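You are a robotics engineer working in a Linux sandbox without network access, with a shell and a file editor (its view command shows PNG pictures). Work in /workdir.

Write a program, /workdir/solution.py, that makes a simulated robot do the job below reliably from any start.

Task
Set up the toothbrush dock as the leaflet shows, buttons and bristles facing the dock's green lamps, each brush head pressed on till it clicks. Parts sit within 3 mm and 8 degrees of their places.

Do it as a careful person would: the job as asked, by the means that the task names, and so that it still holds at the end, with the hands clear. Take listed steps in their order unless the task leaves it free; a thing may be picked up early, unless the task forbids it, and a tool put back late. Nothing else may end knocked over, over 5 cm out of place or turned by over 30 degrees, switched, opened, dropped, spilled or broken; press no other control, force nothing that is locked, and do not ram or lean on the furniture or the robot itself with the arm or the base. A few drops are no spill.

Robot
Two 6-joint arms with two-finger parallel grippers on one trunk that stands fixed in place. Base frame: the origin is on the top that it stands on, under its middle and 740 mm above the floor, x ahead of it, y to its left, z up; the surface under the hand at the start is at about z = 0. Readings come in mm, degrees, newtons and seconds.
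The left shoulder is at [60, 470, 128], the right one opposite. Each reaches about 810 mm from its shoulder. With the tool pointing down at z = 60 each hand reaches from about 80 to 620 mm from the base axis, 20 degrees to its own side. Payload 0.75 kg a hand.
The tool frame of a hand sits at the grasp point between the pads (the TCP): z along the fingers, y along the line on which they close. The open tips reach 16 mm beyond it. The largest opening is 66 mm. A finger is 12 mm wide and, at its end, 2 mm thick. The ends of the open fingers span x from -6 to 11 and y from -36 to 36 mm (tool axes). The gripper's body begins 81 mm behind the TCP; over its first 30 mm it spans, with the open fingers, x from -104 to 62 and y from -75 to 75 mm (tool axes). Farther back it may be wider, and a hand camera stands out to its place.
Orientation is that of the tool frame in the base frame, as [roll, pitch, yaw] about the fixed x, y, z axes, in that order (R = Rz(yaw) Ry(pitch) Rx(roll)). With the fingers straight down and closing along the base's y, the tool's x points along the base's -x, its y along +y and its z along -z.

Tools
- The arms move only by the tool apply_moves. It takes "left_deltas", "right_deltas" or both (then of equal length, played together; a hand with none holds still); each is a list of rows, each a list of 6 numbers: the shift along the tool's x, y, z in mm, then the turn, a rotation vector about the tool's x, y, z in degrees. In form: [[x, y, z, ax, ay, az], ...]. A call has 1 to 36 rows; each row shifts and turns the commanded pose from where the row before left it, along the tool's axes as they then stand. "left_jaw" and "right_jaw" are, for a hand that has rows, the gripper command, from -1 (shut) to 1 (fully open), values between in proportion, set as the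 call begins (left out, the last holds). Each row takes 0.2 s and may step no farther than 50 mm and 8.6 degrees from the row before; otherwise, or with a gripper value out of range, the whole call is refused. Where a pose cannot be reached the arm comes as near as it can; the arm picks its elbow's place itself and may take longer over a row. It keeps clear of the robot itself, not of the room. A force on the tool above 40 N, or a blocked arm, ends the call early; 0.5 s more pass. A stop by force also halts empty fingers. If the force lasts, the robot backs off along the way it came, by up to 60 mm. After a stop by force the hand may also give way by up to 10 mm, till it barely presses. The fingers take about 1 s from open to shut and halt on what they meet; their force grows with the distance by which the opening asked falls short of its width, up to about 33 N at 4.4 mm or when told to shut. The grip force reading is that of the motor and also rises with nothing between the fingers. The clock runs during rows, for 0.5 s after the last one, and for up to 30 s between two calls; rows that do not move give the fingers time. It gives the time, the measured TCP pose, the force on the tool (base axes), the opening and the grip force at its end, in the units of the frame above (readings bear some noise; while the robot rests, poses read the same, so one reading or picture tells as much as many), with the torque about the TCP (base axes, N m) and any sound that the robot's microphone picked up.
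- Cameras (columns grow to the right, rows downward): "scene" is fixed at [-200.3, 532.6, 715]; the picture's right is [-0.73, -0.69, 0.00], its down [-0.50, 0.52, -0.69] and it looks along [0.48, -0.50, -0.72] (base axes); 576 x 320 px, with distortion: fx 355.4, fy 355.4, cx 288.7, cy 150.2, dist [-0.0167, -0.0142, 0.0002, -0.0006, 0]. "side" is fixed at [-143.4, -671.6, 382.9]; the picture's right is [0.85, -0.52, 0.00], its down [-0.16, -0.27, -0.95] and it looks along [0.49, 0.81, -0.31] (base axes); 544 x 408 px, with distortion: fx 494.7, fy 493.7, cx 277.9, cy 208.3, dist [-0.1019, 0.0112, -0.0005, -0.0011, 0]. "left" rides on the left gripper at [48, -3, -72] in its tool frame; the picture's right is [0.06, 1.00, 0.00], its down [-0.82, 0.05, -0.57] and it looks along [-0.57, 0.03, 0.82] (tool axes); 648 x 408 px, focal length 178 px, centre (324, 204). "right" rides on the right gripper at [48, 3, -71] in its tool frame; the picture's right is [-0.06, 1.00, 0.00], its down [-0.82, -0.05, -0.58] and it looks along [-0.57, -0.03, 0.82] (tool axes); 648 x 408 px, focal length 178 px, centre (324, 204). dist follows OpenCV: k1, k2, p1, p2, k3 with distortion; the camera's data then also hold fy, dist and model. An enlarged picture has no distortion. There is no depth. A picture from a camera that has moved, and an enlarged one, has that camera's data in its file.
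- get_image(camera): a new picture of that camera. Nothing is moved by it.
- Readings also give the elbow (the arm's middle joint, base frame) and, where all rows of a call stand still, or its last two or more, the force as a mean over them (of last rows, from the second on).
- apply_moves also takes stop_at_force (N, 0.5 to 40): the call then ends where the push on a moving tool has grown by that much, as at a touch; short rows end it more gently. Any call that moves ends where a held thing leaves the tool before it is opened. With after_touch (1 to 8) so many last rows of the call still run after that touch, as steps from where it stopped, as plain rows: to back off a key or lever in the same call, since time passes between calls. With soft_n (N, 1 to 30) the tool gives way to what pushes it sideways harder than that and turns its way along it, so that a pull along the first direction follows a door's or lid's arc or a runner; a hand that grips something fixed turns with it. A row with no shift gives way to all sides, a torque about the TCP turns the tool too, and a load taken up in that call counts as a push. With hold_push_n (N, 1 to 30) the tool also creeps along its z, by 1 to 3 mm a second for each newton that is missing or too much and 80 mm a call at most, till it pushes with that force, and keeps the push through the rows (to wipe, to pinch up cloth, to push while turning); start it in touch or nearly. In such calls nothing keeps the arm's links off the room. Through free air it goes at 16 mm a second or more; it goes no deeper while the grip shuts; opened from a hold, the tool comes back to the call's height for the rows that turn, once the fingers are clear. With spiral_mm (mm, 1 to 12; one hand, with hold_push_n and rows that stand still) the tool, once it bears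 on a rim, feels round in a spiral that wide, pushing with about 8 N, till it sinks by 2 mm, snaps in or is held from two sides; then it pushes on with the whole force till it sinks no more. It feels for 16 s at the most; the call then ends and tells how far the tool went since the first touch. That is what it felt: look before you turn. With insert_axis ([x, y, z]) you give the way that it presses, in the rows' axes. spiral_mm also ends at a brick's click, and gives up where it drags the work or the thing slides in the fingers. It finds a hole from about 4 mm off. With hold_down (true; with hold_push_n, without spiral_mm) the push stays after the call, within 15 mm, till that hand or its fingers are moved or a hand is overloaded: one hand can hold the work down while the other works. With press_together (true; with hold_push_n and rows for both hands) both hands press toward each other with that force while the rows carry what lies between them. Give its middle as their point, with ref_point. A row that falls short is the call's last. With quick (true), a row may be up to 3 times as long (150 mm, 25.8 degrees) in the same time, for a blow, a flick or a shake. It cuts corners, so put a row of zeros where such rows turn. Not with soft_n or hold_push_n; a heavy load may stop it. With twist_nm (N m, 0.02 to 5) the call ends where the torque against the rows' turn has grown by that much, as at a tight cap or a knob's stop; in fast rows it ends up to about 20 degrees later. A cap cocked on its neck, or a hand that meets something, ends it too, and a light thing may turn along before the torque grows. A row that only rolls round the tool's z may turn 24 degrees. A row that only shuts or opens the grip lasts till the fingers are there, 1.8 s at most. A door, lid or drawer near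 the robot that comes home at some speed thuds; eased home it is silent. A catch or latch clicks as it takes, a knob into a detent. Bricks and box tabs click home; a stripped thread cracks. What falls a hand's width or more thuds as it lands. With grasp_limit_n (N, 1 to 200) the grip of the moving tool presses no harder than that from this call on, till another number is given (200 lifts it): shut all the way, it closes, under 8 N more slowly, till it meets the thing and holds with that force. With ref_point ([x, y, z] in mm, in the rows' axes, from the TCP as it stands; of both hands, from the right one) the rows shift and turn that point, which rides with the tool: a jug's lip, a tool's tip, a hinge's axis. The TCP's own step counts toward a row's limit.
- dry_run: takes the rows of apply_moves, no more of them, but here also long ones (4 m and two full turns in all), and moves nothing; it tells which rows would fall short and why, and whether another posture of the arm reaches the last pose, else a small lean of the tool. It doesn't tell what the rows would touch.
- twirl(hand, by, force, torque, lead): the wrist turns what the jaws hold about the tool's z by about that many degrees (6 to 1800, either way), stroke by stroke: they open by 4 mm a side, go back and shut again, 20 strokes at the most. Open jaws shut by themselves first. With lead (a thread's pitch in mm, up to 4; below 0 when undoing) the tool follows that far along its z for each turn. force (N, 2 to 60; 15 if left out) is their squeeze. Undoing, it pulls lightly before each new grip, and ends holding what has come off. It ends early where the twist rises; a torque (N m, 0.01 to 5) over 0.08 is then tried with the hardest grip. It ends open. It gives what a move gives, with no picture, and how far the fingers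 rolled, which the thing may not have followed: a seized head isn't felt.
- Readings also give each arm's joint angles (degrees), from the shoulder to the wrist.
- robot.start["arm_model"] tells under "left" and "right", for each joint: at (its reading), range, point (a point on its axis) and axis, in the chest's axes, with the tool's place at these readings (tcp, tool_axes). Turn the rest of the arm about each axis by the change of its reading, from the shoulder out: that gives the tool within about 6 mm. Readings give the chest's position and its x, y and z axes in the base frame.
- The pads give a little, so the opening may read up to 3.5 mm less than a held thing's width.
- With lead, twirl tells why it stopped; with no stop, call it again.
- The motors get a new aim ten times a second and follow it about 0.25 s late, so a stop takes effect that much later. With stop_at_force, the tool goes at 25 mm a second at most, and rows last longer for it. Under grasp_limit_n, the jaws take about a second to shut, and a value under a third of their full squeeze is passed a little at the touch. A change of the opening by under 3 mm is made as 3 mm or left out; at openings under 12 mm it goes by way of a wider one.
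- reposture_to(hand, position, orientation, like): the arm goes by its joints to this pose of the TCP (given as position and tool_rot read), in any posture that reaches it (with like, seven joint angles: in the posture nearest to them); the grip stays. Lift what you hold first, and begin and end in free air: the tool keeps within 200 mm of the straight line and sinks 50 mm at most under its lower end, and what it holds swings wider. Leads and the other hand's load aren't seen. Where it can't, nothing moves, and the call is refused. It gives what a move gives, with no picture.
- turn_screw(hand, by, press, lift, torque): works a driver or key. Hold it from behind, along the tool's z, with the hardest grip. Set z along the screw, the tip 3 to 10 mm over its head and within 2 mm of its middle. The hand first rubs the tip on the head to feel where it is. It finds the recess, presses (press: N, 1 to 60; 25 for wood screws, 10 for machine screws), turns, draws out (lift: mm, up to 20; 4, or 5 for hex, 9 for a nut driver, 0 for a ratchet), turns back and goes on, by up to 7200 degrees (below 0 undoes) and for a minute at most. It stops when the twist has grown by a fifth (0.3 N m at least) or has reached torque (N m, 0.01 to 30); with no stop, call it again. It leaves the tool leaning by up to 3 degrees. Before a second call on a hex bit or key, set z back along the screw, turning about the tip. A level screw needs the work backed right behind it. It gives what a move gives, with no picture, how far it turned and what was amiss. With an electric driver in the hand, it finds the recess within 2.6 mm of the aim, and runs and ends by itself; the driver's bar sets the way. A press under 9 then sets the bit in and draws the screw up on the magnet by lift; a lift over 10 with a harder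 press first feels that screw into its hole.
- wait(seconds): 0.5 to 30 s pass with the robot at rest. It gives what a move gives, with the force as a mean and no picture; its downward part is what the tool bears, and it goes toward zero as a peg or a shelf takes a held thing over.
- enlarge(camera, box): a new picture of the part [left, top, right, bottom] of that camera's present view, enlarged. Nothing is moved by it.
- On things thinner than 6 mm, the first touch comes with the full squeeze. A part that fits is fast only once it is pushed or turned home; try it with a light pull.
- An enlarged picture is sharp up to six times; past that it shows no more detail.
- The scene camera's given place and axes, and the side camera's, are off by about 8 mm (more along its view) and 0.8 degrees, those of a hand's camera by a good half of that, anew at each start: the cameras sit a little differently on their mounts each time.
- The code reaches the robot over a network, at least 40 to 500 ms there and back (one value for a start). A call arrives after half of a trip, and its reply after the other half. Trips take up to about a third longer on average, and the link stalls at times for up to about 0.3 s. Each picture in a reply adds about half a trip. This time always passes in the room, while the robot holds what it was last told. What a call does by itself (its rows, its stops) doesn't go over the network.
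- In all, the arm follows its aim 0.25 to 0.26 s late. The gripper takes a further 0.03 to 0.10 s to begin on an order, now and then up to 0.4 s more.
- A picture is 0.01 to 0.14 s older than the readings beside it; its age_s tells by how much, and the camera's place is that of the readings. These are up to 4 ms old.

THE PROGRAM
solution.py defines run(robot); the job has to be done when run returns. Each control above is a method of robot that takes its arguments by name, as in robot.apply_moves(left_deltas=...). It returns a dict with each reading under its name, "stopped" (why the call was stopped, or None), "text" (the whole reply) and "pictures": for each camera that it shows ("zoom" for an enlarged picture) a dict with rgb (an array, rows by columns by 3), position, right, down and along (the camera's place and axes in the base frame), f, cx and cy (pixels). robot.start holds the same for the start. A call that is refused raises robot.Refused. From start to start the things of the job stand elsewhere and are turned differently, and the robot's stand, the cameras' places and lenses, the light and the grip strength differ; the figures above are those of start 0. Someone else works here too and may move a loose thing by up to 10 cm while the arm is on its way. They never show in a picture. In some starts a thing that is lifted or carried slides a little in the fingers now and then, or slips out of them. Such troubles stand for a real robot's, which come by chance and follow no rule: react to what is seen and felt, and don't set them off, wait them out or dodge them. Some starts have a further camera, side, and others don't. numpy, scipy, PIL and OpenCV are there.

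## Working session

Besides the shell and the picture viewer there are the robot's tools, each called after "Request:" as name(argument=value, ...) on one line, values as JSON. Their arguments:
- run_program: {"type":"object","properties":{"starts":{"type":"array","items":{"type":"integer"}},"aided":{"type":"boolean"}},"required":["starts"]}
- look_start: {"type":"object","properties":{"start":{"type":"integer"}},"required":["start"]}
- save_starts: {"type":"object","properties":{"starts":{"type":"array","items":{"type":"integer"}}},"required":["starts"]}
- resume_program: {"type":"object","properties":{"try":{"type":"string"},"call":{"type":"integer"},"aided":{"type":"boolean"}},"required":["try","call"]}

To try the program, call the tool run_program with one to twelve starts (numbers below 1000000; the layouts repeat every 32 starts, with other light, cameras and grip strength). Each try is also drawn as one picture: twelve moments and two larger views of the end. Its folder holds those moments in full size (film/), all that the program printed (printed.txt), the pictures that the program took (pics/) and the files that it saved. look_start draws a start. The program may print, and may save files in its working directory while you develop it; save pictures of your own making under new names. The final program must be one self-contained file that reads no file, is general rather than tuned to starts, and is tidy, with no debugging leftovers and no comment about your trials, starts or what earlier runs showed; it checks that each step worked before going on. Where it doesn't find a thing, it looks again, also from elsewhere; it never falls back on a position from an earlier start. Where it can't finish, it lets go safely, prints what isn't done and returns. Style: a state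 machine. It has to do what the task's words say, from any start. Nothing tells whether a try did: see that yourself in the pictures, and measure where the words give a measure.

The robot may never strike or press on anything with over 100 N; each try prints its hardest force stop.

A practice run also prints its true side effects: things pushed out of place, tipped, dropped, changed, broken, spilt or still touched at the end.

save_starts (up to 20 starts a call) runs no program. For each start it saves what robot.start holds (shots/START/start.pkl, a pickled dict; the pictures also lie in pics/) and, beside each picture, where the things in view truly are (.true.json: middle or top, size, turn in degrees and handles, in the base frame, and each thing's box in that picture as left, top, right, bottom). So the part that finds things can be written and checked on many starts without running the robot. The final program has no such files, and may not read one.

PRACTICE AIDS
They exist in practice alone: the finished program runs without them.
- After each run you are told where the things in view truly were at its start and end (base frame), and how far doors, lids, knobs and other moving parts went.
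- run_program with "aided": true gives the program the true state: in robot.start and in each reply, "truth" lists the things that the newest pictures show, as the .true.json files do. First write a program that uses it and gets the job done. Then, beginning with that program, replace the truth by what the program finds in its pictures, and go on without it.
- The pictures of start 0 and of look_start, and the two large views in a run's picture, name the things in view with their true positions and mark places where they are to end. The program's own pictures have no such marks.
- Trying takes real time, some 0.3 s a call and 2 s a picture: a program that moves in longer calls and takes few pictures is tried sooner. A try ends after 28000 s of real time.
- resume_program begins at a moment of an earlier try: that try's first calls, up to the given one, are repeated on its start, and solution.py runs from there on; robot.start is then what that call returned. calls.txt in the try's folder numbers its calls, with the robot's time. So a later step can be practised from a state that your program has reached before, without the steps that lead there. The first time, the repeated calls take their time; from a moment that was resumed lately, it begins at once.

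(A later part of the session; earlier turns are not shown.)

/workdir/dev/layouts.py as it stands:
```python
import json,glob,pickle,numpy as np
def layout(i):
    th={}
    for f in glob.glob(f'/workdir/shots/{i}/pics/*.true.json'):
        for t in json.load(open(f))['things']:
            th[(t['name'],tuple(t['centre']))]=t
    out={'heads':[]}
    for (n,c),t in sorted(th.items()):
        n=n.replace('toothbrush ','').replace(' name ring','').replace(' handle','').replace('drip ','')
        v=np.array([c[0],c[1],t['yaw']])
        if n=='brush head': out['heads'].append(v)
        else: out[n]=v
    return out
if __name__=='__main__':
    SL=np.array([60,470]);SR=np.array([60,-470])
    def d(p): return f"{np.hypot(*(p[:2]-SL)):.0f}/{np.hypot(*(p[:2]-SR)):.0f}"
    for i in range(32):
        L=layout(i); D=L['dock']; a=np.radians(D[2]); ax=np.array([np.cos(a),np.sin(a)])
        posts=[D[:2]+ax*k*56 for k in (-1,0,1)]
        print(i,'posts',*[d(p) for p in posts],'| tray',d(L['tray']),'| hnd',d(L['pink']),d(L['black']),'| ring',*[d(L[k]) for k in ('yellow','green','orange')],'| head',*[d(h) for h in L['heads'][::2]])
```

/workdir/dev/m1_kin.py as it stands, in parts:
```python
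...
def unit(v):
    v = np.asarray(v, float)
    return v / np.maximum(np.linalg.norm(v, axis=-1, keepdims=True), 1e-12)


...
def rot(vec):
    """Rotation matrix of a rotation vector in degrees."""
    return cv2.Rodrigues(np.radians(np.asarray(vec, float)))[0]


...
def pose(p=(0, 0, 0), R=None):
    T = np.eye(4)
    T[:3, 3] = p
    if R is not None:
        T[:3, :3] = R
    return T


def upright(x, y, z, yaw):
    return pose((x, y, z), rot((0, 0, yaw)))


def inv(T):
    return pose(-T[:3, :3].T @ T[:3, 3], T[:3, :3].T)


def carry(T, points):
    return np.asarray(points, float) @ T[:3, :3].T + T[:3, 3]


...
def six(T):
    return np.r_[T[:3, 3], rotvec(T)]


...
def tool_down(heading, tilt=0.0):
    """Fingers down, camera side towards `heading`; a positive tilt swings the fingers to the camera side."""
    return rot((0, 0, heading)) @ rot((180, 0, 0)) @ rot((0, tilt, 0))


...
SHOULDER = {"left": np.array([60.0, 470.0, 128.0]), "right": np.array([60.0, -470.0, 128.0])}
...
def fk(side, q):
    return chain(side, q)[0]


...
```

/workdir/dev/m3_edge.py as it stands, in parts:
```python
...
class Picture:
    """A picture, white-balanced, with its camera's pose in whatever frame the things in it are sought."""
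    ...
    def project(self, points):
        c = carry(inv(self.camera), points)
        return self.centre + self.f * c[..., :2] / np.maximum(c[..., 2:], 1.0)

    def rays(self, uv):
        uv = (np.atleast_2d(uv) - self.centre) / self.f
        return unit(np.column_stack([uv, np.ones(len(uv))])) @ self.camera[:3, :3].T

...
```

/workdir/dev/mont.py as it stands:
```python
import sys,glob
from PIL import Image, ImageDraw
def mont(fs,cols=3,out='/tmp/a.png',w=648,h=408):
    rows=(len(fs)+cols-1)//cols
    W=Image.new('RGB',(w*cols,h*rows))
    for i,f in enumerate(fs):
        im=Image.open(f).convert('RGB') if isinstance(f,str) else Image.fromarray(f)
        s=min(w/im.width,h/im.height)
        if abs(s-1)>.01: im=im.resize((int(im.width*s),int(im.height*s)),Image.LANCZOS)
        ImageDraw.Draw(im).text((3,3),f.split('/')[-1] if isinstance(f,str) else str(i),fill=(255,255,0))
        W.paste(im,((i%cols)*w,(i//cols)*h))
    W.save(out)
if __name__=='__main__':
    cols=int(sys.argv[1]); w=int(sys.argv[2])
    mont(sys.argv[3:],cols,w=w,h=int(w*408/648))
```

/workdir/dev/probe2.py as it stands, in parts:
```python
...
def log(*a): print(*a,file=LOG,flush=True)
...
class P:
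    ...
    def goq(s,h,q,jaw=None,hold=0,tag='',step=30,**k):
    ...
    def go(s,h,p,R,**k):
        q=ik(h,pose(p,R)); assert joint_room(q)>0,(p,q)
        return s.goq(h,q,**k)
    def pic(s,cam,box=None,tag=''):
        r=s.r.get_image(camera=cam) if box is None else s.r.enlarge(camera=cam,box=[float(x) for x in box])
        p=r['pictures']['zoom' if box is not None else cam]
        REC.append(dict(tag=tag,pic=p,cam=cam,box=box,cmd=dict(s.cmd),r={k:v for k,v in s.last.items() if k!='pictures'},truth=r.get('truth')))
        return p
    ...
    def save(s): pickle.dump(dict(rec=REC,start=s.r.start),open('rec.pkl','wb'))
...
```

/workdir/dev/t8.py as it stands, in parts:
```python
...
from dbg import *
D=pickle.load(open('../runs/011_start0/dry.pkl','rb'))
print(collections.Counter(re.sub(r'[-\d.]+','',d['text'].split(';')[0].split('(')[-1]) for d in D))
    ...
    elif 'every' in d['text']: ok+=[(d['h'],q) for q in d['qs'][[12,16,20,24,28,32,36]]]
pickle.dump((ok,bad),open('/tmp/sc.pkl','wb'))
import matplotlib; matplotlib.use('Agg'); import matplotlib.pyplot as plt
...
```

View /tmp/a.png

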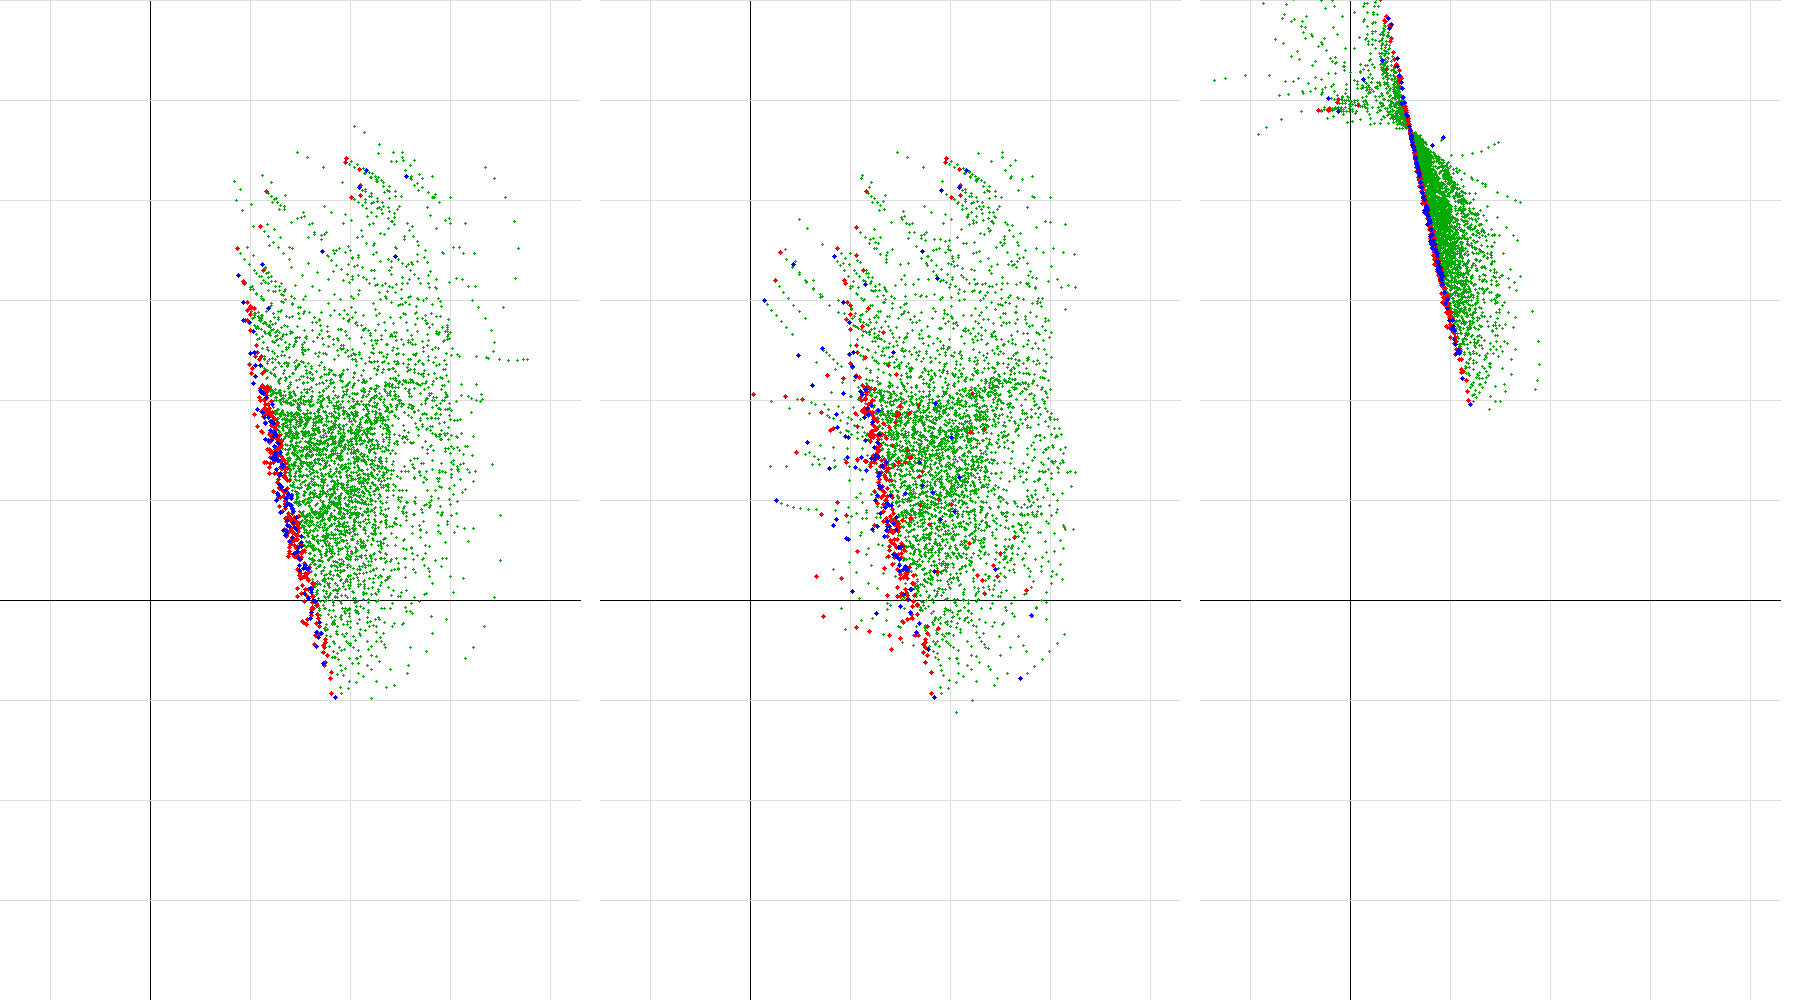

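```bash
cd /workdir/dev; python3 - <<'E'
import pickle,re,collections
from dbg import *
D=pickle.load(open('../runs/011_start0/dry.pkl','rb'))
C=collections.defaultdict(list)
for d in D:
    t=d['text']
    s=-np.sign(SHOULDER[d['h']][1])
    key=re.sub(r'[-\d.]+','',';'.join(t.split(';')[2:])) if 'short' in t else 'ok'
    rows=[int(x) for x in re.findall(r'\d+',t.split('(')[0])]
    C[key,(36 in rows)].append(s*d['qs'][-1][0])
    if rows and 36 not in rows: print(rows,(s*d['qs'][:,0])[rows].round(),s*d['qs'][-1].round())
for k,v in C.items(): print(k,len(v),np.percentile(v,[0,10,50,90,100]))
ok,bad=pickle.load(open('/tmp/sc.pkl','rb'))
for h in('left','right'):
    b=np.array([abs(q[0]) for hh,q in bad if hh==h]); o=np.array([abs(q[0]) for hh,q in ok if hh==h]); print(h,np.sort(b)[:25].round(1),np.sort(o)[-10:].round(1))
for h,q in bad:
    if abs(q[0])<75: print(h,q.round(),(fk(h,q)[:3,3]-SHOULDER[h]).round())
s=pickle.load(open('../shots/0/start.pkl','rb')); print(s['arm_model']['left'])
E
```

```text
[16, 17, 18, 19, 20, 21, 22, 23, 24, 25, 26, 27, 28, 29, 30, 31, 32, 33, 34, 35] [ 79.  81.  84.  86.  89.  91.  94.  96.  98. 100. 102. 104. 106. 108. 110. 112. 113. 114. 116. 116.] [ 117.   54. -137.   -0.  -97.   56.]
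[35] [69.] [  69.   24. -158.   -0.  -46.   30.]
[14, 15, 16, 17, 18, 19, 20, 21, 22, 23, 24, 25, 26, 27, 28, 29, 30, 31, 32, 33, 34, 35] [ 78.  81.  84.  87.  90.  93.  96.  99. 102. 104. 107. 109. 112. 114. 116. 118. 120. 122. 124. 126. 127. 128.] [ 129.   19. -101.   -0.  -97.   48.]
[26, 27, 28, 29, 30, 31, 32, 33, 34, 35] [78. 79. 80. 81. 82. 83. 84. 85. 86. 86.] [ 87. -16. -99.  -0. -66.  19.]
[16, 17, 18, 19, 20, 21, 22, 23, 24, 25, 26, 27, 28, 29, 30, 31, 32, 33, 34, 35] [ 79.  81.  84.  87.  89.  92.  94.  96.  99. 101. 103. 105. 107. 109. 110. 112. 113. 115. 116. 117.] [ 117.   43. -157.  -19.  -57.   50.]
[24, 25, 26, 27, 28, 29, 30, 31, 32, 33, 34, 35] [78. 80. 81. 82. 84. 85. 86. 87. 88. 89. 90. 90.] [  91.    5. -141.   -0.  -44.   76.]
[26, 27, 28, 29, 30, 31, 32, 33, 34, 35] [78. 79. 80. 81. 82. 83. 84. 85. 85. 86.] [  86.   -5. -133.   36.  -47.   10.]
[19, 20, 21, 22, 23, 24, 25, 26, 27, 28, 29, 30, 31, 32, 33, 34, 35] [ 78.  80.  82.  84.  86.  88.  89.  91.  93.  94.  96.  97.  98. 100. 101. 102. 102.] [ 103.   -5. -123.  -49.  -63.   40.]
[14, 15, 16, 17, 18, 19, 20, 21, 22, 23, 24, 25, 26, 27, 28, 29, 30, 31, 32, 33, 34, 35] [ 80.  84.  87.  91.  94.  97. 100. 103. 106. 109. 112. 114. 117. 119. 122. 124. 126. 128. 130. 132. 133. 134.] [ 135.   43. -137.   -3.  -83.   37.]
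[22, 23, 24, 25, 26, 27, 28, 29, 30, 31, 32, 33, 34, 35] [78. 79. 81. 82. 84. 85. 87. 88. 89. 90. 91. 92. 93. 93.] [  94.   27. -148.   -4.  -72.   51.]
[17, 18, 19, 20, 21, 22, 23, 24, 25, 26, 27, 28, 29, 30, 31, 32, 33, 34, 35] [ 78.  80.  82.  85.  87.  89.  91.  93.  95.  97.  99. 101. 102. 104. 105. 107. 108. 109. 110.] [ 110.   34. -125.   -3.  -98.   75.]
[30, 31, 32, 33, 34, 35] [78. 79. 79. 80. 81. 81.] [  82.   23. -158.   -0.  -45.   63.]
[28, 29, 30, 31, 32, 33, 34, 35] [77. 78. 79. 80. 81. 81. 82. 82.] [  83.   52. -158.   -0.  -73.   34.]
[24, 25, 26, 27, 28, 29, 30, 31, 32, 33, 34, 35] [78. 79. 80. 82. 83. 84. 85. 86. 87. 88. 88. 89.] [  89.   -1. -133.   -0.  -46.   36.]
[15, 16, 17, 18, 19, 20, 21, 22, 23, 24, 25, 26, 27, 28, 29, 30, 31, 32, 33, 34, 35] [ 77.  80.  83.  85.  88.  91.  93.  96.  98. 100. 103. 105. 107. 109. 111. 112. 114. 116. 117. 118. 119.] [ 120.   66. -140.   -0. -106.   38.]
[20, 21, 22, 23, 24, 25, 26, 27, 28, 29, 30, 31, 32, 33, 34, 35] [77. 79. 81. 83. 85. 86. 88. 89. 91. 92. 93. 95. 96. 97. 98. 98.] [  99.    9. -145.   -0.  -44.   49.]
[19, 20, 21, 22, 23, 24, 25, 26, 27, 28, 29, 30, 31, 32, 33, 34, 35] [ 77.  79.  81.  83.  85.  87.  88.  90.  92.  93.  94.  96.  97.  98.  99. 100. 101.] [102.   0. -81.  -0. -99.  64.]
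[15, 16, 17, 18, 19, 20, 21, 22, 23, 24, 25, 26, 27, 28, 29, 30, 31, 32, 33, 34, 35] [ 78.  81.  83.  86.  89.  91.  94.  97.  99. 101. 104. 106. 108. 110. 112. 114. 115. 117. 118. 120. 121.] [121.  15. -96. -13. -98.  20.]
[16, 17, 18, 19, 20, 21, 22, 23, 24, 25, 26, 27, 28, 29, 30, 31, 32, 33, 34, 35] [ 79.  82.  84.  87.  89.  92.  94.  97.  99. 101. 103. 105. 107. 109. 111. 112. 114. 115. 116. 117.] [ 118.   19. -140.   -0.  -59.   33.]
[22, 23, 24, 25, 26, 27, 28, 29, 30, 31, 32, 33, 34, 35] [79. 80. 82. 83. 85. 86. 88. 89. 90. 91. 92. 93. 94. 95.] [  95.   -5. -117.   -0.  -58.   14.]
[32, 33, 34, 35] [78. 79. 79. 80.] [  80.    2. -138.   -0.  -45.   30.]
[16, 17, 18, 19, 20, 21, 22, 23, 24, 25, 26, 27, 28, 29, 30, 31, 32, 33] [ 78.  81.  83.  86.  88.  91.  93.  95.  98. 100. 102. 104. 106. 108. 109. 111. 112. 114.] [ 116.   26. -136.  -19. -107.   48.]
[30, 31, 32, 33, 34, 35] [78. 79. 80. 80. 81. 81.] [  82.   -0. -135.   -0.  -45.   47.]
[15, 16, 17, 18, 19, 20, 21, 22, 23, 24, 25, 26, 27, 28, 29, 30, 31, 32, 33, 34, 35] [ 79.  82.  85.  88.  91.  94.  96.  99. 102. 104. 107. 109. 111. 113. 115. 117. 119. 120. 122. 123. 124.] [ 125.   -1. -142.   -6.  -68.   12.]
[18, 19, 20, 21, 22, 23, 24, 25, 26, 27, 28, 29, 30, 31, 32, 33, 34, 35] [ 79.  82.  84.  86.  88.  90.  92.  94.  96.  98.  99. 101. 103. 104. 105. 107. 108. 108.] [ 109.   52. -158.   -0.  -74.   40.]
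[31, 32, 33, 34, 35] [78. 78. 79. 80. 80.] [ 81.  10. 105.   0.  65.  24.]
[15, 16, 17, 18, 19, 20, 21, 22, 23, 24, 25, 26, 27, 28, 29, 30, 31, 32, 33, 34, 35] [ 80.  83.  86.  89.  92.  94.  97. 100. 102. 105. 107. 110. 112. 114. 116. 118. 120. 122. 123. 124. 126.] [126. -48. 147.   0.  81.  75.]
[21, 22, 23, 24, 25, 26, 27, 28, 29, 30, 31, 32, 33, 34, 35] [78. 80. 81. 83. 84. 86. 87. 89. 90. 91. 93. 94. 95. 96. 96.] [ 97.   7. 125.   0.  48.  13.]
[22, 23, 24, 25, 26, 27, 28, 29, 30, 31, 32, 33, 34, 35] [78. 80. 82. 83. 85. 86. 87. 89. 90. 91. 92. 93. 94. 94.] [ 95.  -0. 116.  -3.  63.  19.]
[20, 21, 22, 23, 24, 25, 26, 27, 28, 29, 30, 31, 32, 33, 34, 35] [ 79.  81.  83.  85.  86.  88.  90.  91.  93.  94.  96.  97.  98.  99. 100. 101.] [101. -24. 112.   0.  92.  60.]
[32, 33, 34, 35] [34. 34. 34. 34.] [ 34.  -6. 148.  -8.  64.  67.]
(' no clear posture reaches the last pose from here)', True) 294 [ 11.43  91.32 109.28 132.77 147.78]
(' no clear posture reaches the last pose from here; it does with the tool turned by [, , ] degrees about the base axes)', True) 97 [ 10.09  78.77  84.38  98.12 141.29]
('ok', False) 178 [-1.56 34.53 64.58 75.41 77.39]
(' no clear posture reaches the last pose from here; it does with the tool turned by [, , ] degrees about the base axes)', False) 17 [ 69.22  80.29  90.6  118.43 126.19]
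(' no clear posture reaches the last pose from here)', False) 14 [ 33.84  86.07 105.89 127.54 135.01]
left [11.9 13.4 14.9 20.4 23.5 25.5 47.4 62.4 69.  75.9 77.  77.  77.  77.1 77.1 77.1 77.1 77.2 77.2 77.2 77.2 77.2 77.2 77.2 77.2] [77.2 77.2 77.2 77.2 77.2 77.3 77.3 77.3 77.3 77.4]
right [13.2 14.4 21.1 34.3 47.2 68.7 71.9 77.3 77.4 77.4 77.4 77.4 77.4 77.5 77.5 77.5 77.6 77.6 77.6 77.6 77.6 77.6 77.6 77.6 77.6] [77.2 77.2 77.2 77.2 77.3 77.3 77.3 77.3 77.4 77.5]
left [-20. -26. 153.   0.  53.  58.] [150. -56. -86.]
left [ -47.  -56.  151.    0.   85. -126.] [ 56. -61.  -7.]
left [-69. -24. 158.   0.  46. -30.] [  54. -141. -109.]
left [ -12.  -29.  158.    0.   51. -160.] [136. -29. -98.]
left [-62. -48. 151.  -1.  77.  20.] [ 47. -98. -25.]
left [-26. -22. 156.   0.  46.  35.] [ 142.  -68. -109.]
left [-13. -27. 159.   0.  48. 168.] [ 135.  -32. -106.]
left [ -15.  -27.  155.    0.   53. -141.] [149. -40. -88.]
left [-23. -26. 152.   0.  54.  87.] [150. -65. -82.]
right [  21.  -28.  152.    0.   56. -112.] [150.  58. -75.]
right [ 13.  -5. 151.  43.  58. 110.] [ 128.  149. -102.]
right [ 34.  -6. 145.  -8.  66.  67.] [ 132.   60. -102.]
right [ 69. -25. 159.   9.  52.  -0.] [  25.  127. -106.]
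right [ 72. -16. 151.  18.  67. 123.] [-17. 134. -85.]
right [  14.  -25.  153.    0.   52. -120.] [157.  40. -88.]
right [ 47. -24. 153.   0.  51. -81.] [113. 122. -89.]
{'at': [20.43, 0.26, 0.0, 82.19, 0.02, 98.46, 20.3], 'range': [[-175.0, 175.0], [-104.0, 70.0], [0.0, 0.0], [2.0, 178.0], [-175.0, 175.0], [-105.0, 126.0], [-175.0, 175.0]], 'point': [[60.0, 470.0, -48.0], [60.0, 470.0, 0.0], [60.0, 470.0, 0.0], [117.1, 448.7, 299.8], [302.9, 379.5, 326.0], [395.8, 344.9, 339.2], [394.2, 345.5, 234.4]], 'axis': [[0.0, 0.0, -1.0], [0.3491, 0.9371, 0.0], [0.0, 0.0, 0.0], [0.3491, 0.9371, 0.0], [-0.929, 0.346, -0.1314], [0.3491, 0.9371, -0.0003], [0.0151, -0.0053, 0.9999]], 'slides': [False, False, False, False, False, False, False], 'tcp': [392.8, 346.0, 139.5], 'tool_axes': [[-0.9999, 0.0015, 0.0143], [0.0015, 1.0, 0.0052], [-0.0143, 0.0053, -0.9999]]}
```

```bash
cd /workdir/dev; python3 - <<'E'
from layouts import *
for i in range(32):
    L=layout(i); s=''
    for k,v in L.items():
        if k in('heads','leaflet'): continue
        al=-np.degrees(np.arctan2(v[1]-470,v[0]-60)); ar=np.degrees(np.arctan2(v[1]+470,v[0]-60)); dl=np.hypot(v[1]-470,v[0]-60); dr=np.hypot(v[1]+470,v[0]-60)
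        if not((al<75 and dl<600) or (ar<75 and dr<600)): s+=f' {k}({v[0]:.0f},{v[1]:.0f}) L{al:.0f}/{dl:.0f} R{ar:.0f}/{dr:.0f};'
    print(i,s)
E
grep -n "89.*240\|240.*70" ../runs/006_start0/log.txt | head -5 | cut -c1-220; python3 - <<'E'
import pickle,glob
for f in sorted(glob.glob('/workdir/runs/*/rec.pkl')):
    R=pickle.load(open(f,'rb')); R=R['rec'] if isinstance(R,dict) else R
    try: print(f,[max(e['r'][h+'_joint angles'][0] for e in R if 'r' in e) for h in('left','right')])
    except Exception as ex: print(f,ex)
E
```

```text
0  tray(89,240) L83/232 R88/711; orange(105,-25) L85/497 R84/447; yellow(64,-146) L90/616 R89/324;
1  tray(56,225) L91/245 R90/695; yellow(61,54) L90/416 R90/524;
2  green(115,-51) L84/524 R83/423; orange(116,56) L82/418 R84/529;
3  tray(11,271) L104/205 R94/743; green(-80,76) L110/418 R104/564; orange(1,-159) L95/632 R101/317; yellow(-144,-42) L112/551 R115/474;
4  tray(100,141) L83/331 R86/612;
5 
6 
7 
8  green(154,-14) L79/493 R78/466;
9 
10  dock(127,-212) L84/685 R75/267;
11 
12  tray(74,175) L87/295 R89/645; dock(139,-116) L82/591 R77/363;
13 
14 
15 
16  dock(505,56) L43/608 R50/689;
17  tray(-102,254) L127/270 R103/742; green(69,-271) L89/741 R87/199; dock(110,126) L82/348 R85/598; yellow(-37,-207) L98/684 R110/280;
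18  tray(15,205) L100/269 R94/676; yellow(60,-53) L90/523 R90/417;
19 
20  yellow(143,9) L80/468 R80/486;
21  tray(73,240) L87/230 R89/710; green(135,70) L79/407 R82/545; yellow(107,8) L84/464 R84/480;
22  green(130,-5) L82/480 R81/470; dock(125,156) L78/321 R84/629;
23  yellow(58,-275) L90/745 R91/195;
24 
25  tray(-10,246) L107/235 R96/719; yellow(71,-90) L89/560 R88/380;
26  yellow(136,-57) L82/532 R80/420;
27  yellow(-28,-248) L97/723 R112/239;
28  orange(103,-61) L85/533 R84/411;
29  tray(152,44) L78/436 R80/522;
30  orange(588,-155) L50/818 R31/615;
31  green(132,130) L78/348 R83/604;
40: l t 100.8 cmd [ 89. 240. 200.] err [ 31.1 -12.1  48.7] [ 0.57 -0.42  8.7 ] F [0.4, -2.6, 1.7] q [76.5, -20.3, 0.0, 106.8, -0.5, 94.0, 142.1] w 52.8 
41: l t 102.6 cmd [ 89. 240.  70.] err [ 31.6 -11.2  53.7] [-0.34 -0.61  8.3 ] F [0.3, -0.2, 1.7] q [76.4, -17.3, 0.0, 128.5, -0.6, 68.4, 141.8] w 52.8 
/workdir/runs/005_start0/rec.pkl [63.7, 55.7]
/workdir/runs/006_start0/rec.pkl [76.5, 76.0]
/workdir/runs/007_start19/rec.pkl [76.3, 76.6]
/workdir/runs/007_start6/rec.pkl [76.6, 76.6]
/workdir/runs/009_start0/rec.pkl [76.7, 76.8]
/workdir/runs/010_start0/rec.pkl [57.3, 55.7]
/workdir/runs/011_start0/rec.pkl [42.7, 55.7]
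```

```bash
cd /workdir/dev; cat > e7.py <<'E'
def run(robot):
    p=P(robot)
    p.go('left',[350,360,300],tool_down(180)); p.go('right',[280,-150,260],tool_down(180))
    p.go('right',[330,-520,280],tool_down(180))
    h='left'
    q=np.array([-70,-20,100,0,100,0.]); r=p.goq(h,q); 
    for a in(-80,-85,-90,-100,-110,-120,-135,-150,-170,80,100,130,160):
        q2=q.copy(); q2[0]=a
        t=robot.dry_run(left_deltas=[six(inv(fk(h,q))@fk(h,q2)).tolist()])['text']; log('dry',a,t)
    for qq in([-70,30,60,0,90,0],[-70,-60,120,0,100,0],[-70,-70,60,0,60,0],[-70,0,10,0,60,0],[-70,60,50,0,60,0]):
        q1=np.array(qq,float); qs=[q+(q1-q)*k/12 for k in range(13)]+[q1+[-2*k,0,0,0,0,0] for k in range(1,22)]
        Ts=[fk(h,x) for x in qs]
        log('band',qq,robot.dry_run(left_deltas=[six(inv(a)@b).tolist() for a,b in zip(Ts,Ts[1:])])['text'])
    for a in(-85,-100,-120,-140):
        q2=q.copy(); q2[0]=a; T=fk(h,q2)
        try:
            r=robot.reposture_to(hand=h,position=T[:3,3].tolist(),orientation=Rotation.from_matrix(T[:3,:3]).as_euler('xyz',degrees=True).tolist())
            log('rep',a,r['text'][:900]); p.pic('scene')
        except robot.Refused as e: log('refused',a,e)
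    p.pic('scene'); p.pic('side')
    p.save()
E
cat m1_kin.py probe2.py e7.py > ../solution.py
```

```text
(no output)
```

Request:
run_program(starts=[3], aided=true)

```text
start 3: the program ran to its end; ended at 13 s after 28 calls; force stops 0; side effects: none; picture: runs/012_start3/film.png
truly, at the start (base frame, mm): toothbrush dock middle [181.0, 71.0, 21.0], turned 14.0 degrees; drip tray middle [11.0, 271.0, 8.0], turned -168.0 degrees; pink toothbrush handle middle [208.0, 278.0, 93.0], turned -97.0 degrees; yellow name ring middle [-144.0, -42.0, 5.0], turned 60.0 degrees; black toothbrush handle middle [254.0, 400.0, 93.0], turned -133.0 degrees; green name ring middle [-80.0, 76.0, 5.0], turned 158.0 degrees; teal toothbrush handle middle [231.0, 339.0, 93.0], turned -103.0 degrees; orange name ring middle [1.0, -159.0, 5.0], turned 128.0 degrees; brush head middle [193.0, -136.0, 50.0], turned -90.0 degrees; brush head middle [193.0, -191.0, 50.0], turned -90.0 degrees; brush head middle [193.0, -246.0, 50.0], turned -90.0 degrees; handle block middle [231.0, 339.0, 12.0], turned -111.0 degrees; peg board middle [195.0, -191.0, 14.0], turned -90.0 degrees
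truly, at the end (base frame, mm): toothbrush dock middle [181.0, 71.0, 21.0], turned 14.0 degrees; drip tray middle [11.0, 271.0, 8.0], turned -168.0 degrees; pink toothbrush handle middle [208.0, 278.0, 93.0], turned -97.0 degrees; yellow name ring middle [-144.0, -42.0, 5.0], turned 60.0 degrees; black toothbrush handle middle [254.0, 400.0, 93.0], turned -133.0 degrees; green name ring middle [-80.0, 76.0, 5.0], turned 158.0 degrees; teal toothbrush handle middle [231.0, 339.0, 93.0], turned -103.0 degrees; orange name ring middle [1.0, -159.0, 5.0], turned 128.0 degrees; brush head middle [193.0, -136.0, 50.0], turned -90.0 degrees; brush head middle [193.0, -191.0, 50.0], turned -90.0 degrees; brush head middle [193.0, -246.0, 50.0], turned -90.0 degrees; handle block middle [231.0, 339.0, 12.0], turned -111.0 degrees; leaflet middle [414.0, 57.0, 133.0], turned -90.0 degrees
```

```bash
cd /workdir; sed -n '5,200p' runs/012_start3/log.txt | cut -c1-330; ls runs/012_start3/pics
```

```text
dry -80 left hand would fall short: row 1 (row 1: the arm would meet the robot's body; short by 16.0 mm and 4.0 degrees; no clear posture reaches the last pose from here; it does with the tool turned by [-3.0, 15.0, 0.0] degrees about the base axes)
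dry -85 left hand would fall short: row 1 (row 1: the arm would meet the robot's body; short by 38.0 mm and 9.0 degrees; no clear posture reaches the last pose from here; it does with the tool turned by [-1.0, 15.0, 0.0] degrees about the base axes)
dry -90 left hand would fall short: row 1 (row 1: the arm would meet the robot's body; short by 60.0 mm and 14.0 degrees; no clear posture reaches the last pose from here; it does with the tool turned by [0.0, 30.0, 0.0] degrees about the base axes)
dry -100 left hand would fall short: row 1 (row 1: the arm would meet the robot's body; short by 102.0 mm and 23.0 degrees; no clear posture reaches the last pose from here)
dry -110 left hand would fall short: row 1 (row 1: the arm would meet the robot's body; short by 143.0 mm and 34.0 degrees; no clear posture reaches the last pose from here)
dry -120 left hand would fall short: row 1 (row 1: the arm would meet the robot's body; short by 183.0 mm and 44.0 degrees; no clear posture reaches the last pose from here)
dry -135 left hand would fall short: row 1 (row 1: the arm would meet the robot's body; short by 238.0 mm and 58.0 degrees; no clear posture reaches the last pose from here)
dry -150 left hand would fall short: row 1 (row 1: the arm would meet the robot's body; short by 288.0 mm and 72.0 degrees; no clear posture reaches the last pose from here)
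dry -170 left hand would fall short: row 1 (row 1: the arm would meet the robot's body; short by 344.0 mm and 90.0 degrees; no clear posture reaches the last pose from here)
dry 80 left hand would fall short: row 1 (row 1: the arm would meet the robot's body; short by 132.0 mm and 41.0 degrees; no clear posture reaches the last pose from here; it does with the tool turned by [5.0, 30.0, 0.0] degrees about the base axes)
dry 100 left hand would fall short: row 1 (row 1: the arm would meet the robot's body; short by 226.0 mm and 77.0 degrees; no clear posture reaches the last pose from here)
dry 130 left hand would fall short: row 1 (row 1: the arm would meet the robot's body; short by 396.0 mm and 129.0 degrees; no clear posture reaches the last pose from here)
dry 160 left hand would fall short: row 1 (row 1: the arm would meet the robot's body; short by 399.0 mm and 115.0 degrees; no clear posture reaches the last pose from here)
band [-70, 30, 60, 0, 90, 0] left hand would fall short: row 16, 17, 18, 19, 20, 21, 22, 23, 24, 25, 26, 27, 28, 29, 30, 31, 32, 33 (row 16: the arm would meet the robot's body; short by 13.0 mm and 1.0 degrees; no clear posture reaches the last pose from here)
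band [-70, -60, 120, 0, 100, 0] left hand would fall short: row 15, 16, 17, 18, 19, 21, 22, 23, 24, 25, 26, 27, 28, 29, 30, 31, 32, 33 (row 15: the arm would meet the robot's body; short by 4.0 mm and 2.0 degrees; no clear posture reaches the last pose from here; it does with the tool turned by [5.0, 13.0, -5.0] degrees about th
band [-70, -70, 60, 0, 60, 0] left hand would fall short: row 6, 7, 8, 9, 10, 11, 12, 13, 14, 15, 16, 17, 18, 19, 20, 21, 22, 23, 24, 25, 26, 27, 28, 29, 30, 31, 32, 33 (row 6: the arm would meet the robot's body; short by 35.0 mm and 7.0 degrees; no clear posture reaches the last pose from here; it does with the tool turned by 
band [-70, 0, 10, 0, 60, 0] left hand would fall short: row 15, 16, 17, 18, 19, 20, 21, 22, 23, 24, 25, 26, 27, 28, 29, 30, 31, 32, 33 (row 15: the arm would meet the robot's body; short by 11.0 mm and 2.0 degrees; no clear posture reaches the last pose from here)
band [-70, 60, 50, 0, 60, 0] left hand would fall short: row 16, 17, 18, 19, 20, 21, 22, 23, 24, 25, 26, 27, 28, 29, 30, 31, 32, 33 (row 16: the arm would meet the robot's body; short by 11.0 mm and 1.0 degrees; no clear posture reaches the last pose from here)
refused -85 it found no way there; nothing moved
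refused -100 it found no way there; nothing moved
refused -120 it found no way there; nothing moved
refused -140 it found no way there; nothing moved
000_left.json
000_left.png
000_right.json
000_right.png
000_scene.json
000_scene.png
000_side.json
000_side.png
028_scene.json
028_scene.png
029_side.json
029_side.png
```

```bash
cd /workdir; python3 dev/mont.py 2 900 runs/012_start3/pics/028_scene.png runs/012_start3/pics/029_side.png shots/17/pics/000_scene.png shots/0/pics/000_side.png
```

```text
(no output)
```

View /tmp/a.png

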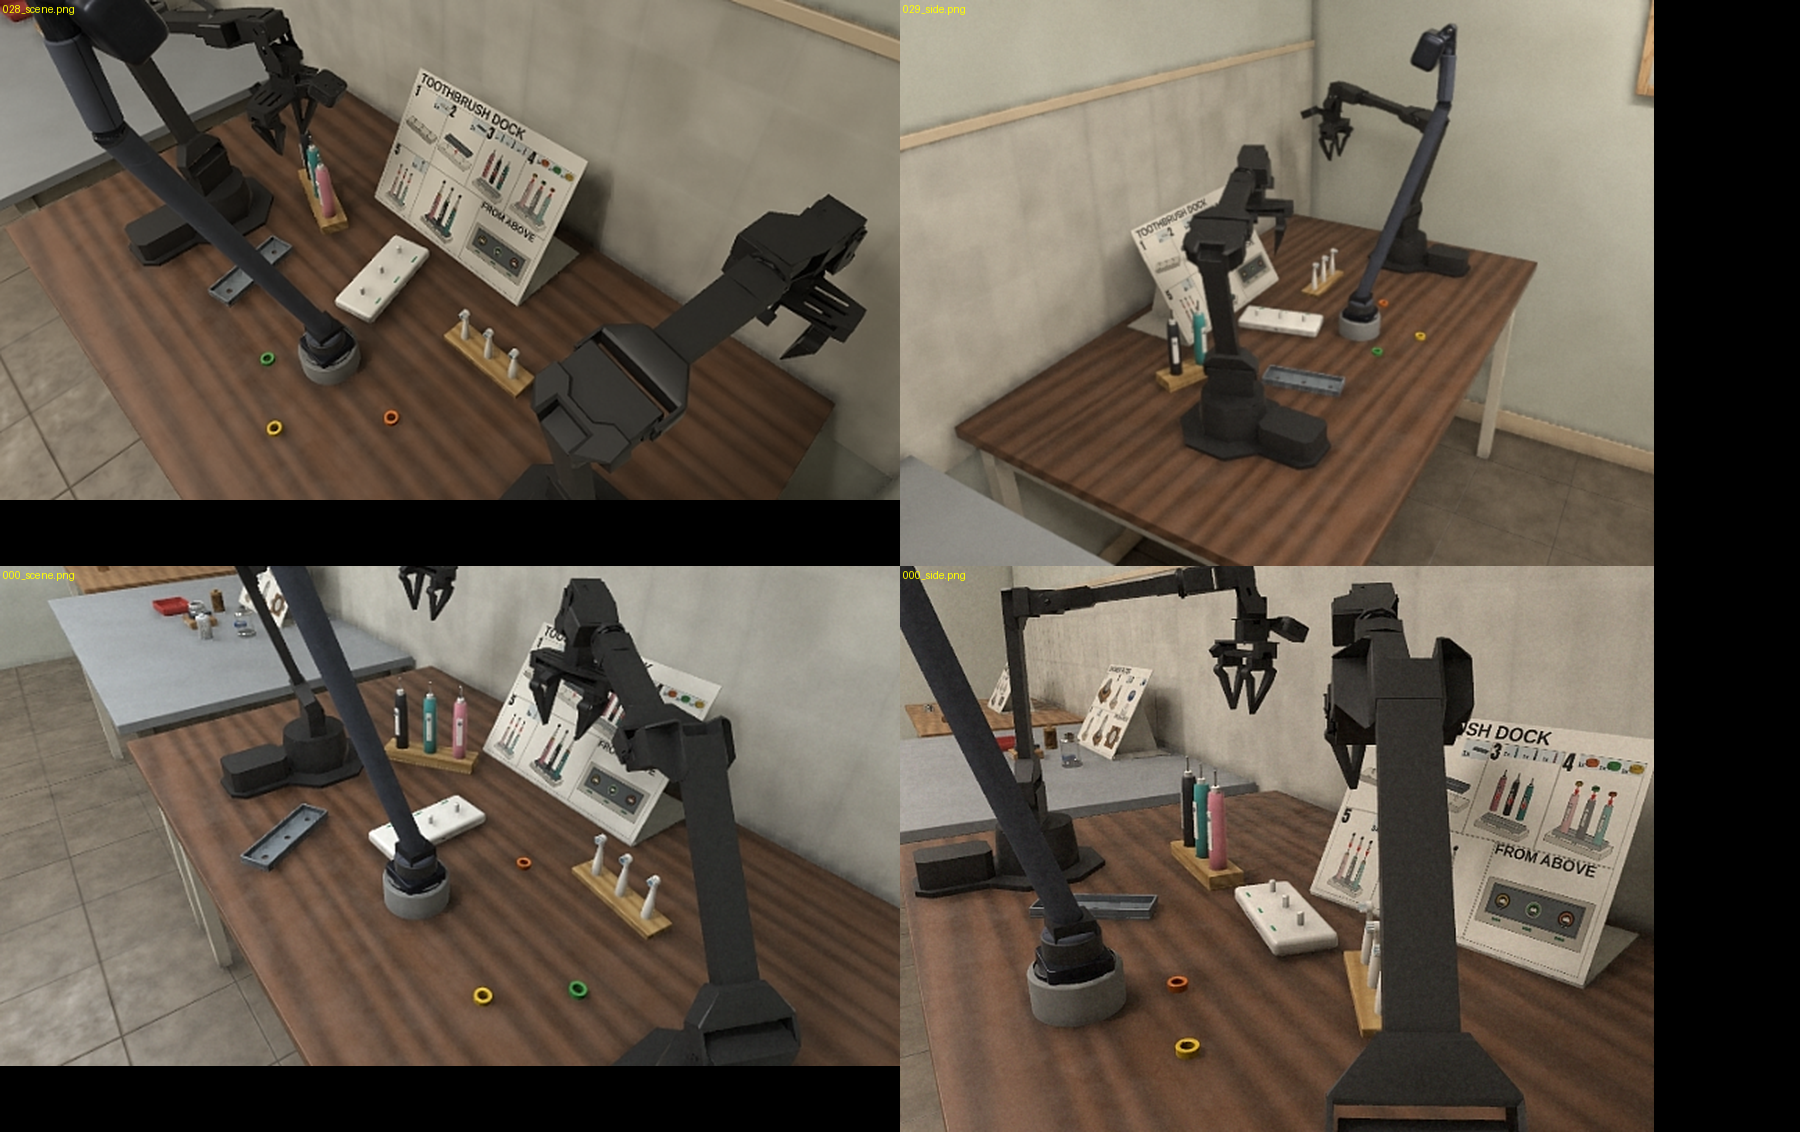

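```bash
cd /workdir/dev; python3 - <<'E'
import pickle
from dbg import *
R=pickle.load(open('../runs/012_start3/rec.pkl','rb'))
ps={e['cam']:e['pic'] for e in R['rec'] if 'pic' in e}
print({k:(v.shape if hasattr(v,'shape') and v.size>9 else v) for k,v in ps['side'].items()})
def ray(p,uv):
    K=np.array([[p['f'],0,p['cx']],[0,p.get('fy',p['f']),p['cy']],[0,0,1]])
    u=cv2.undistortPoints(np.array([[uv]],float),K,np.array(p.get('dist',[0]*5),float))[0,0]
    return np.array(p['position']),unit(u[0]*np.array(p['right'])+u[1]*np.array(p['down'])+p['along'])
def tri(*rs):
    A=sum(np.eye(3)-np.outer(d,d) for o,d in rs); return np.linalg.solve(A,sum((np.eye(3)-np.outer(d,d))@o for o,d in rs))
s1=900/576; s2=566/408
for n,a,b in(('base',(330,352),(460,316)),('start',(322,325),(462,295)),('knee',(108,138),(544,105)),('boxend',(138,240),(415,435))):
    print(n,tri(ray(ps['scene'],np.array(a)/s1),ray(ps['side'],np.array(b)/s2)))
E
cat > t9.py <<'E'
import pickle
from dbg import *
def thing(r,name,k=0): 
    t=[t for t in r['truth'] if name in t['name']][k]; return upright(t['centre'][0],t['centre'][1],t['foot_top_z'][0],t['yaw'])
def balanced(d,g=(.93,1,1.1)): return Picture(d,g)
def snap(pic,T,centre,uv):
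    a,b=pic.rays(pic.project(carry(T,centre)))[0],pic.rays(uv)[0]; c=pic.camera[:3,3]
    return pose(c)@pose((0,0,0),rot(np.degrees(np.cross(a,b))))@pose(-c)@T
R=pickle.load(open('../runs/009_start0/rec.pkl','rb')); E=[e for e in R['rec'] if 'pic' in e]
R6=pickle.load(open('../runs/006_start0/rec.pkl','rb'))
E
python3 - <<'E'
import sys; sys.path.insert(0,'/workdir/dev')
import os; os.chdir('/workdir/dev')
from t9 import *
print(type(R6), len(R6), R6[0].keys() if isinstance(R6,list) else R6.keys())
print([(i,e['tag']) for i,e in enumerate(R6 if isinstance(R6,list) else R6['rec']) if 'pic' in e])
ims=[cv2.resize(E[k]['pic']['rgb'][y:y+h,x:x+w],None,fx=s,fy=s,interpolation=cv2.INTER_CUBIC) for k,x,y,w,h,s in((4,250,50,160,270,3.4),(6,280,50,160,270,3.4),(7,280,30,160,180,5),(9,340,70,160,200,4.5))]
mont(ims,4,w=480,h=810)
E
```

```text
{'position': array([-577.2, 1394.9,  852.3]), 'right': array([-0.87, -0.5 ,  0.  ]), 'down': array([-0.22,  0.38, -0.9 ]), 'along': array([ 0.45, -0.78, -0.44]), 'f': 503.5, 'cx': 277.9, 'cy': 208.3, 'fy': 502.4, 'dist': array([-0.1 ,  0.01, -0.  , -0.  ,  0.  ]), 'model': 'radial', 'age_s': 0.09, 'rgb': (408, 544, 3)}
base [ 4.89 -7.53 44.61]
start [  3.43   0.67 108.23]
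knee [-156.08  -10.39  573.05]
boxend [-111.77  463.43   45.82]
<class 'list'> 76 dict_keys(['tag', 'h', 'cmd', 'r'])
[(7, 'head'), (8, 'head'), (9, 'head'), (13, 'handle'), (14, 'handle'), (15, 'handle'), (16, 'handle'), (17, 'handle'), (18, 'handle'), (20, 'handle top'), (21, 'handle top'), (23, 'handle pre'), (24, 'handle pre'), (27, 'handle held'), (28, 'handle held'), (29, 'handle held'), (30, 'handle held'), (33, 'handle under'), (34, 'handle under'), (35, 'handle under'), (43, 'dock'), (44, 'dock'), (45, 'dock'), (50, 'ring'), (51, 'ring'), (55, 'head'), (56, 'head'), (58, 'head'), (59, 'head'), (62, 'head held'), (63, 'head held'), (67, 'head under'), (68, 'head under'), (69, 'head under'), (73, 'tray'), (74, 'tray'), (75, 'tray')]
```

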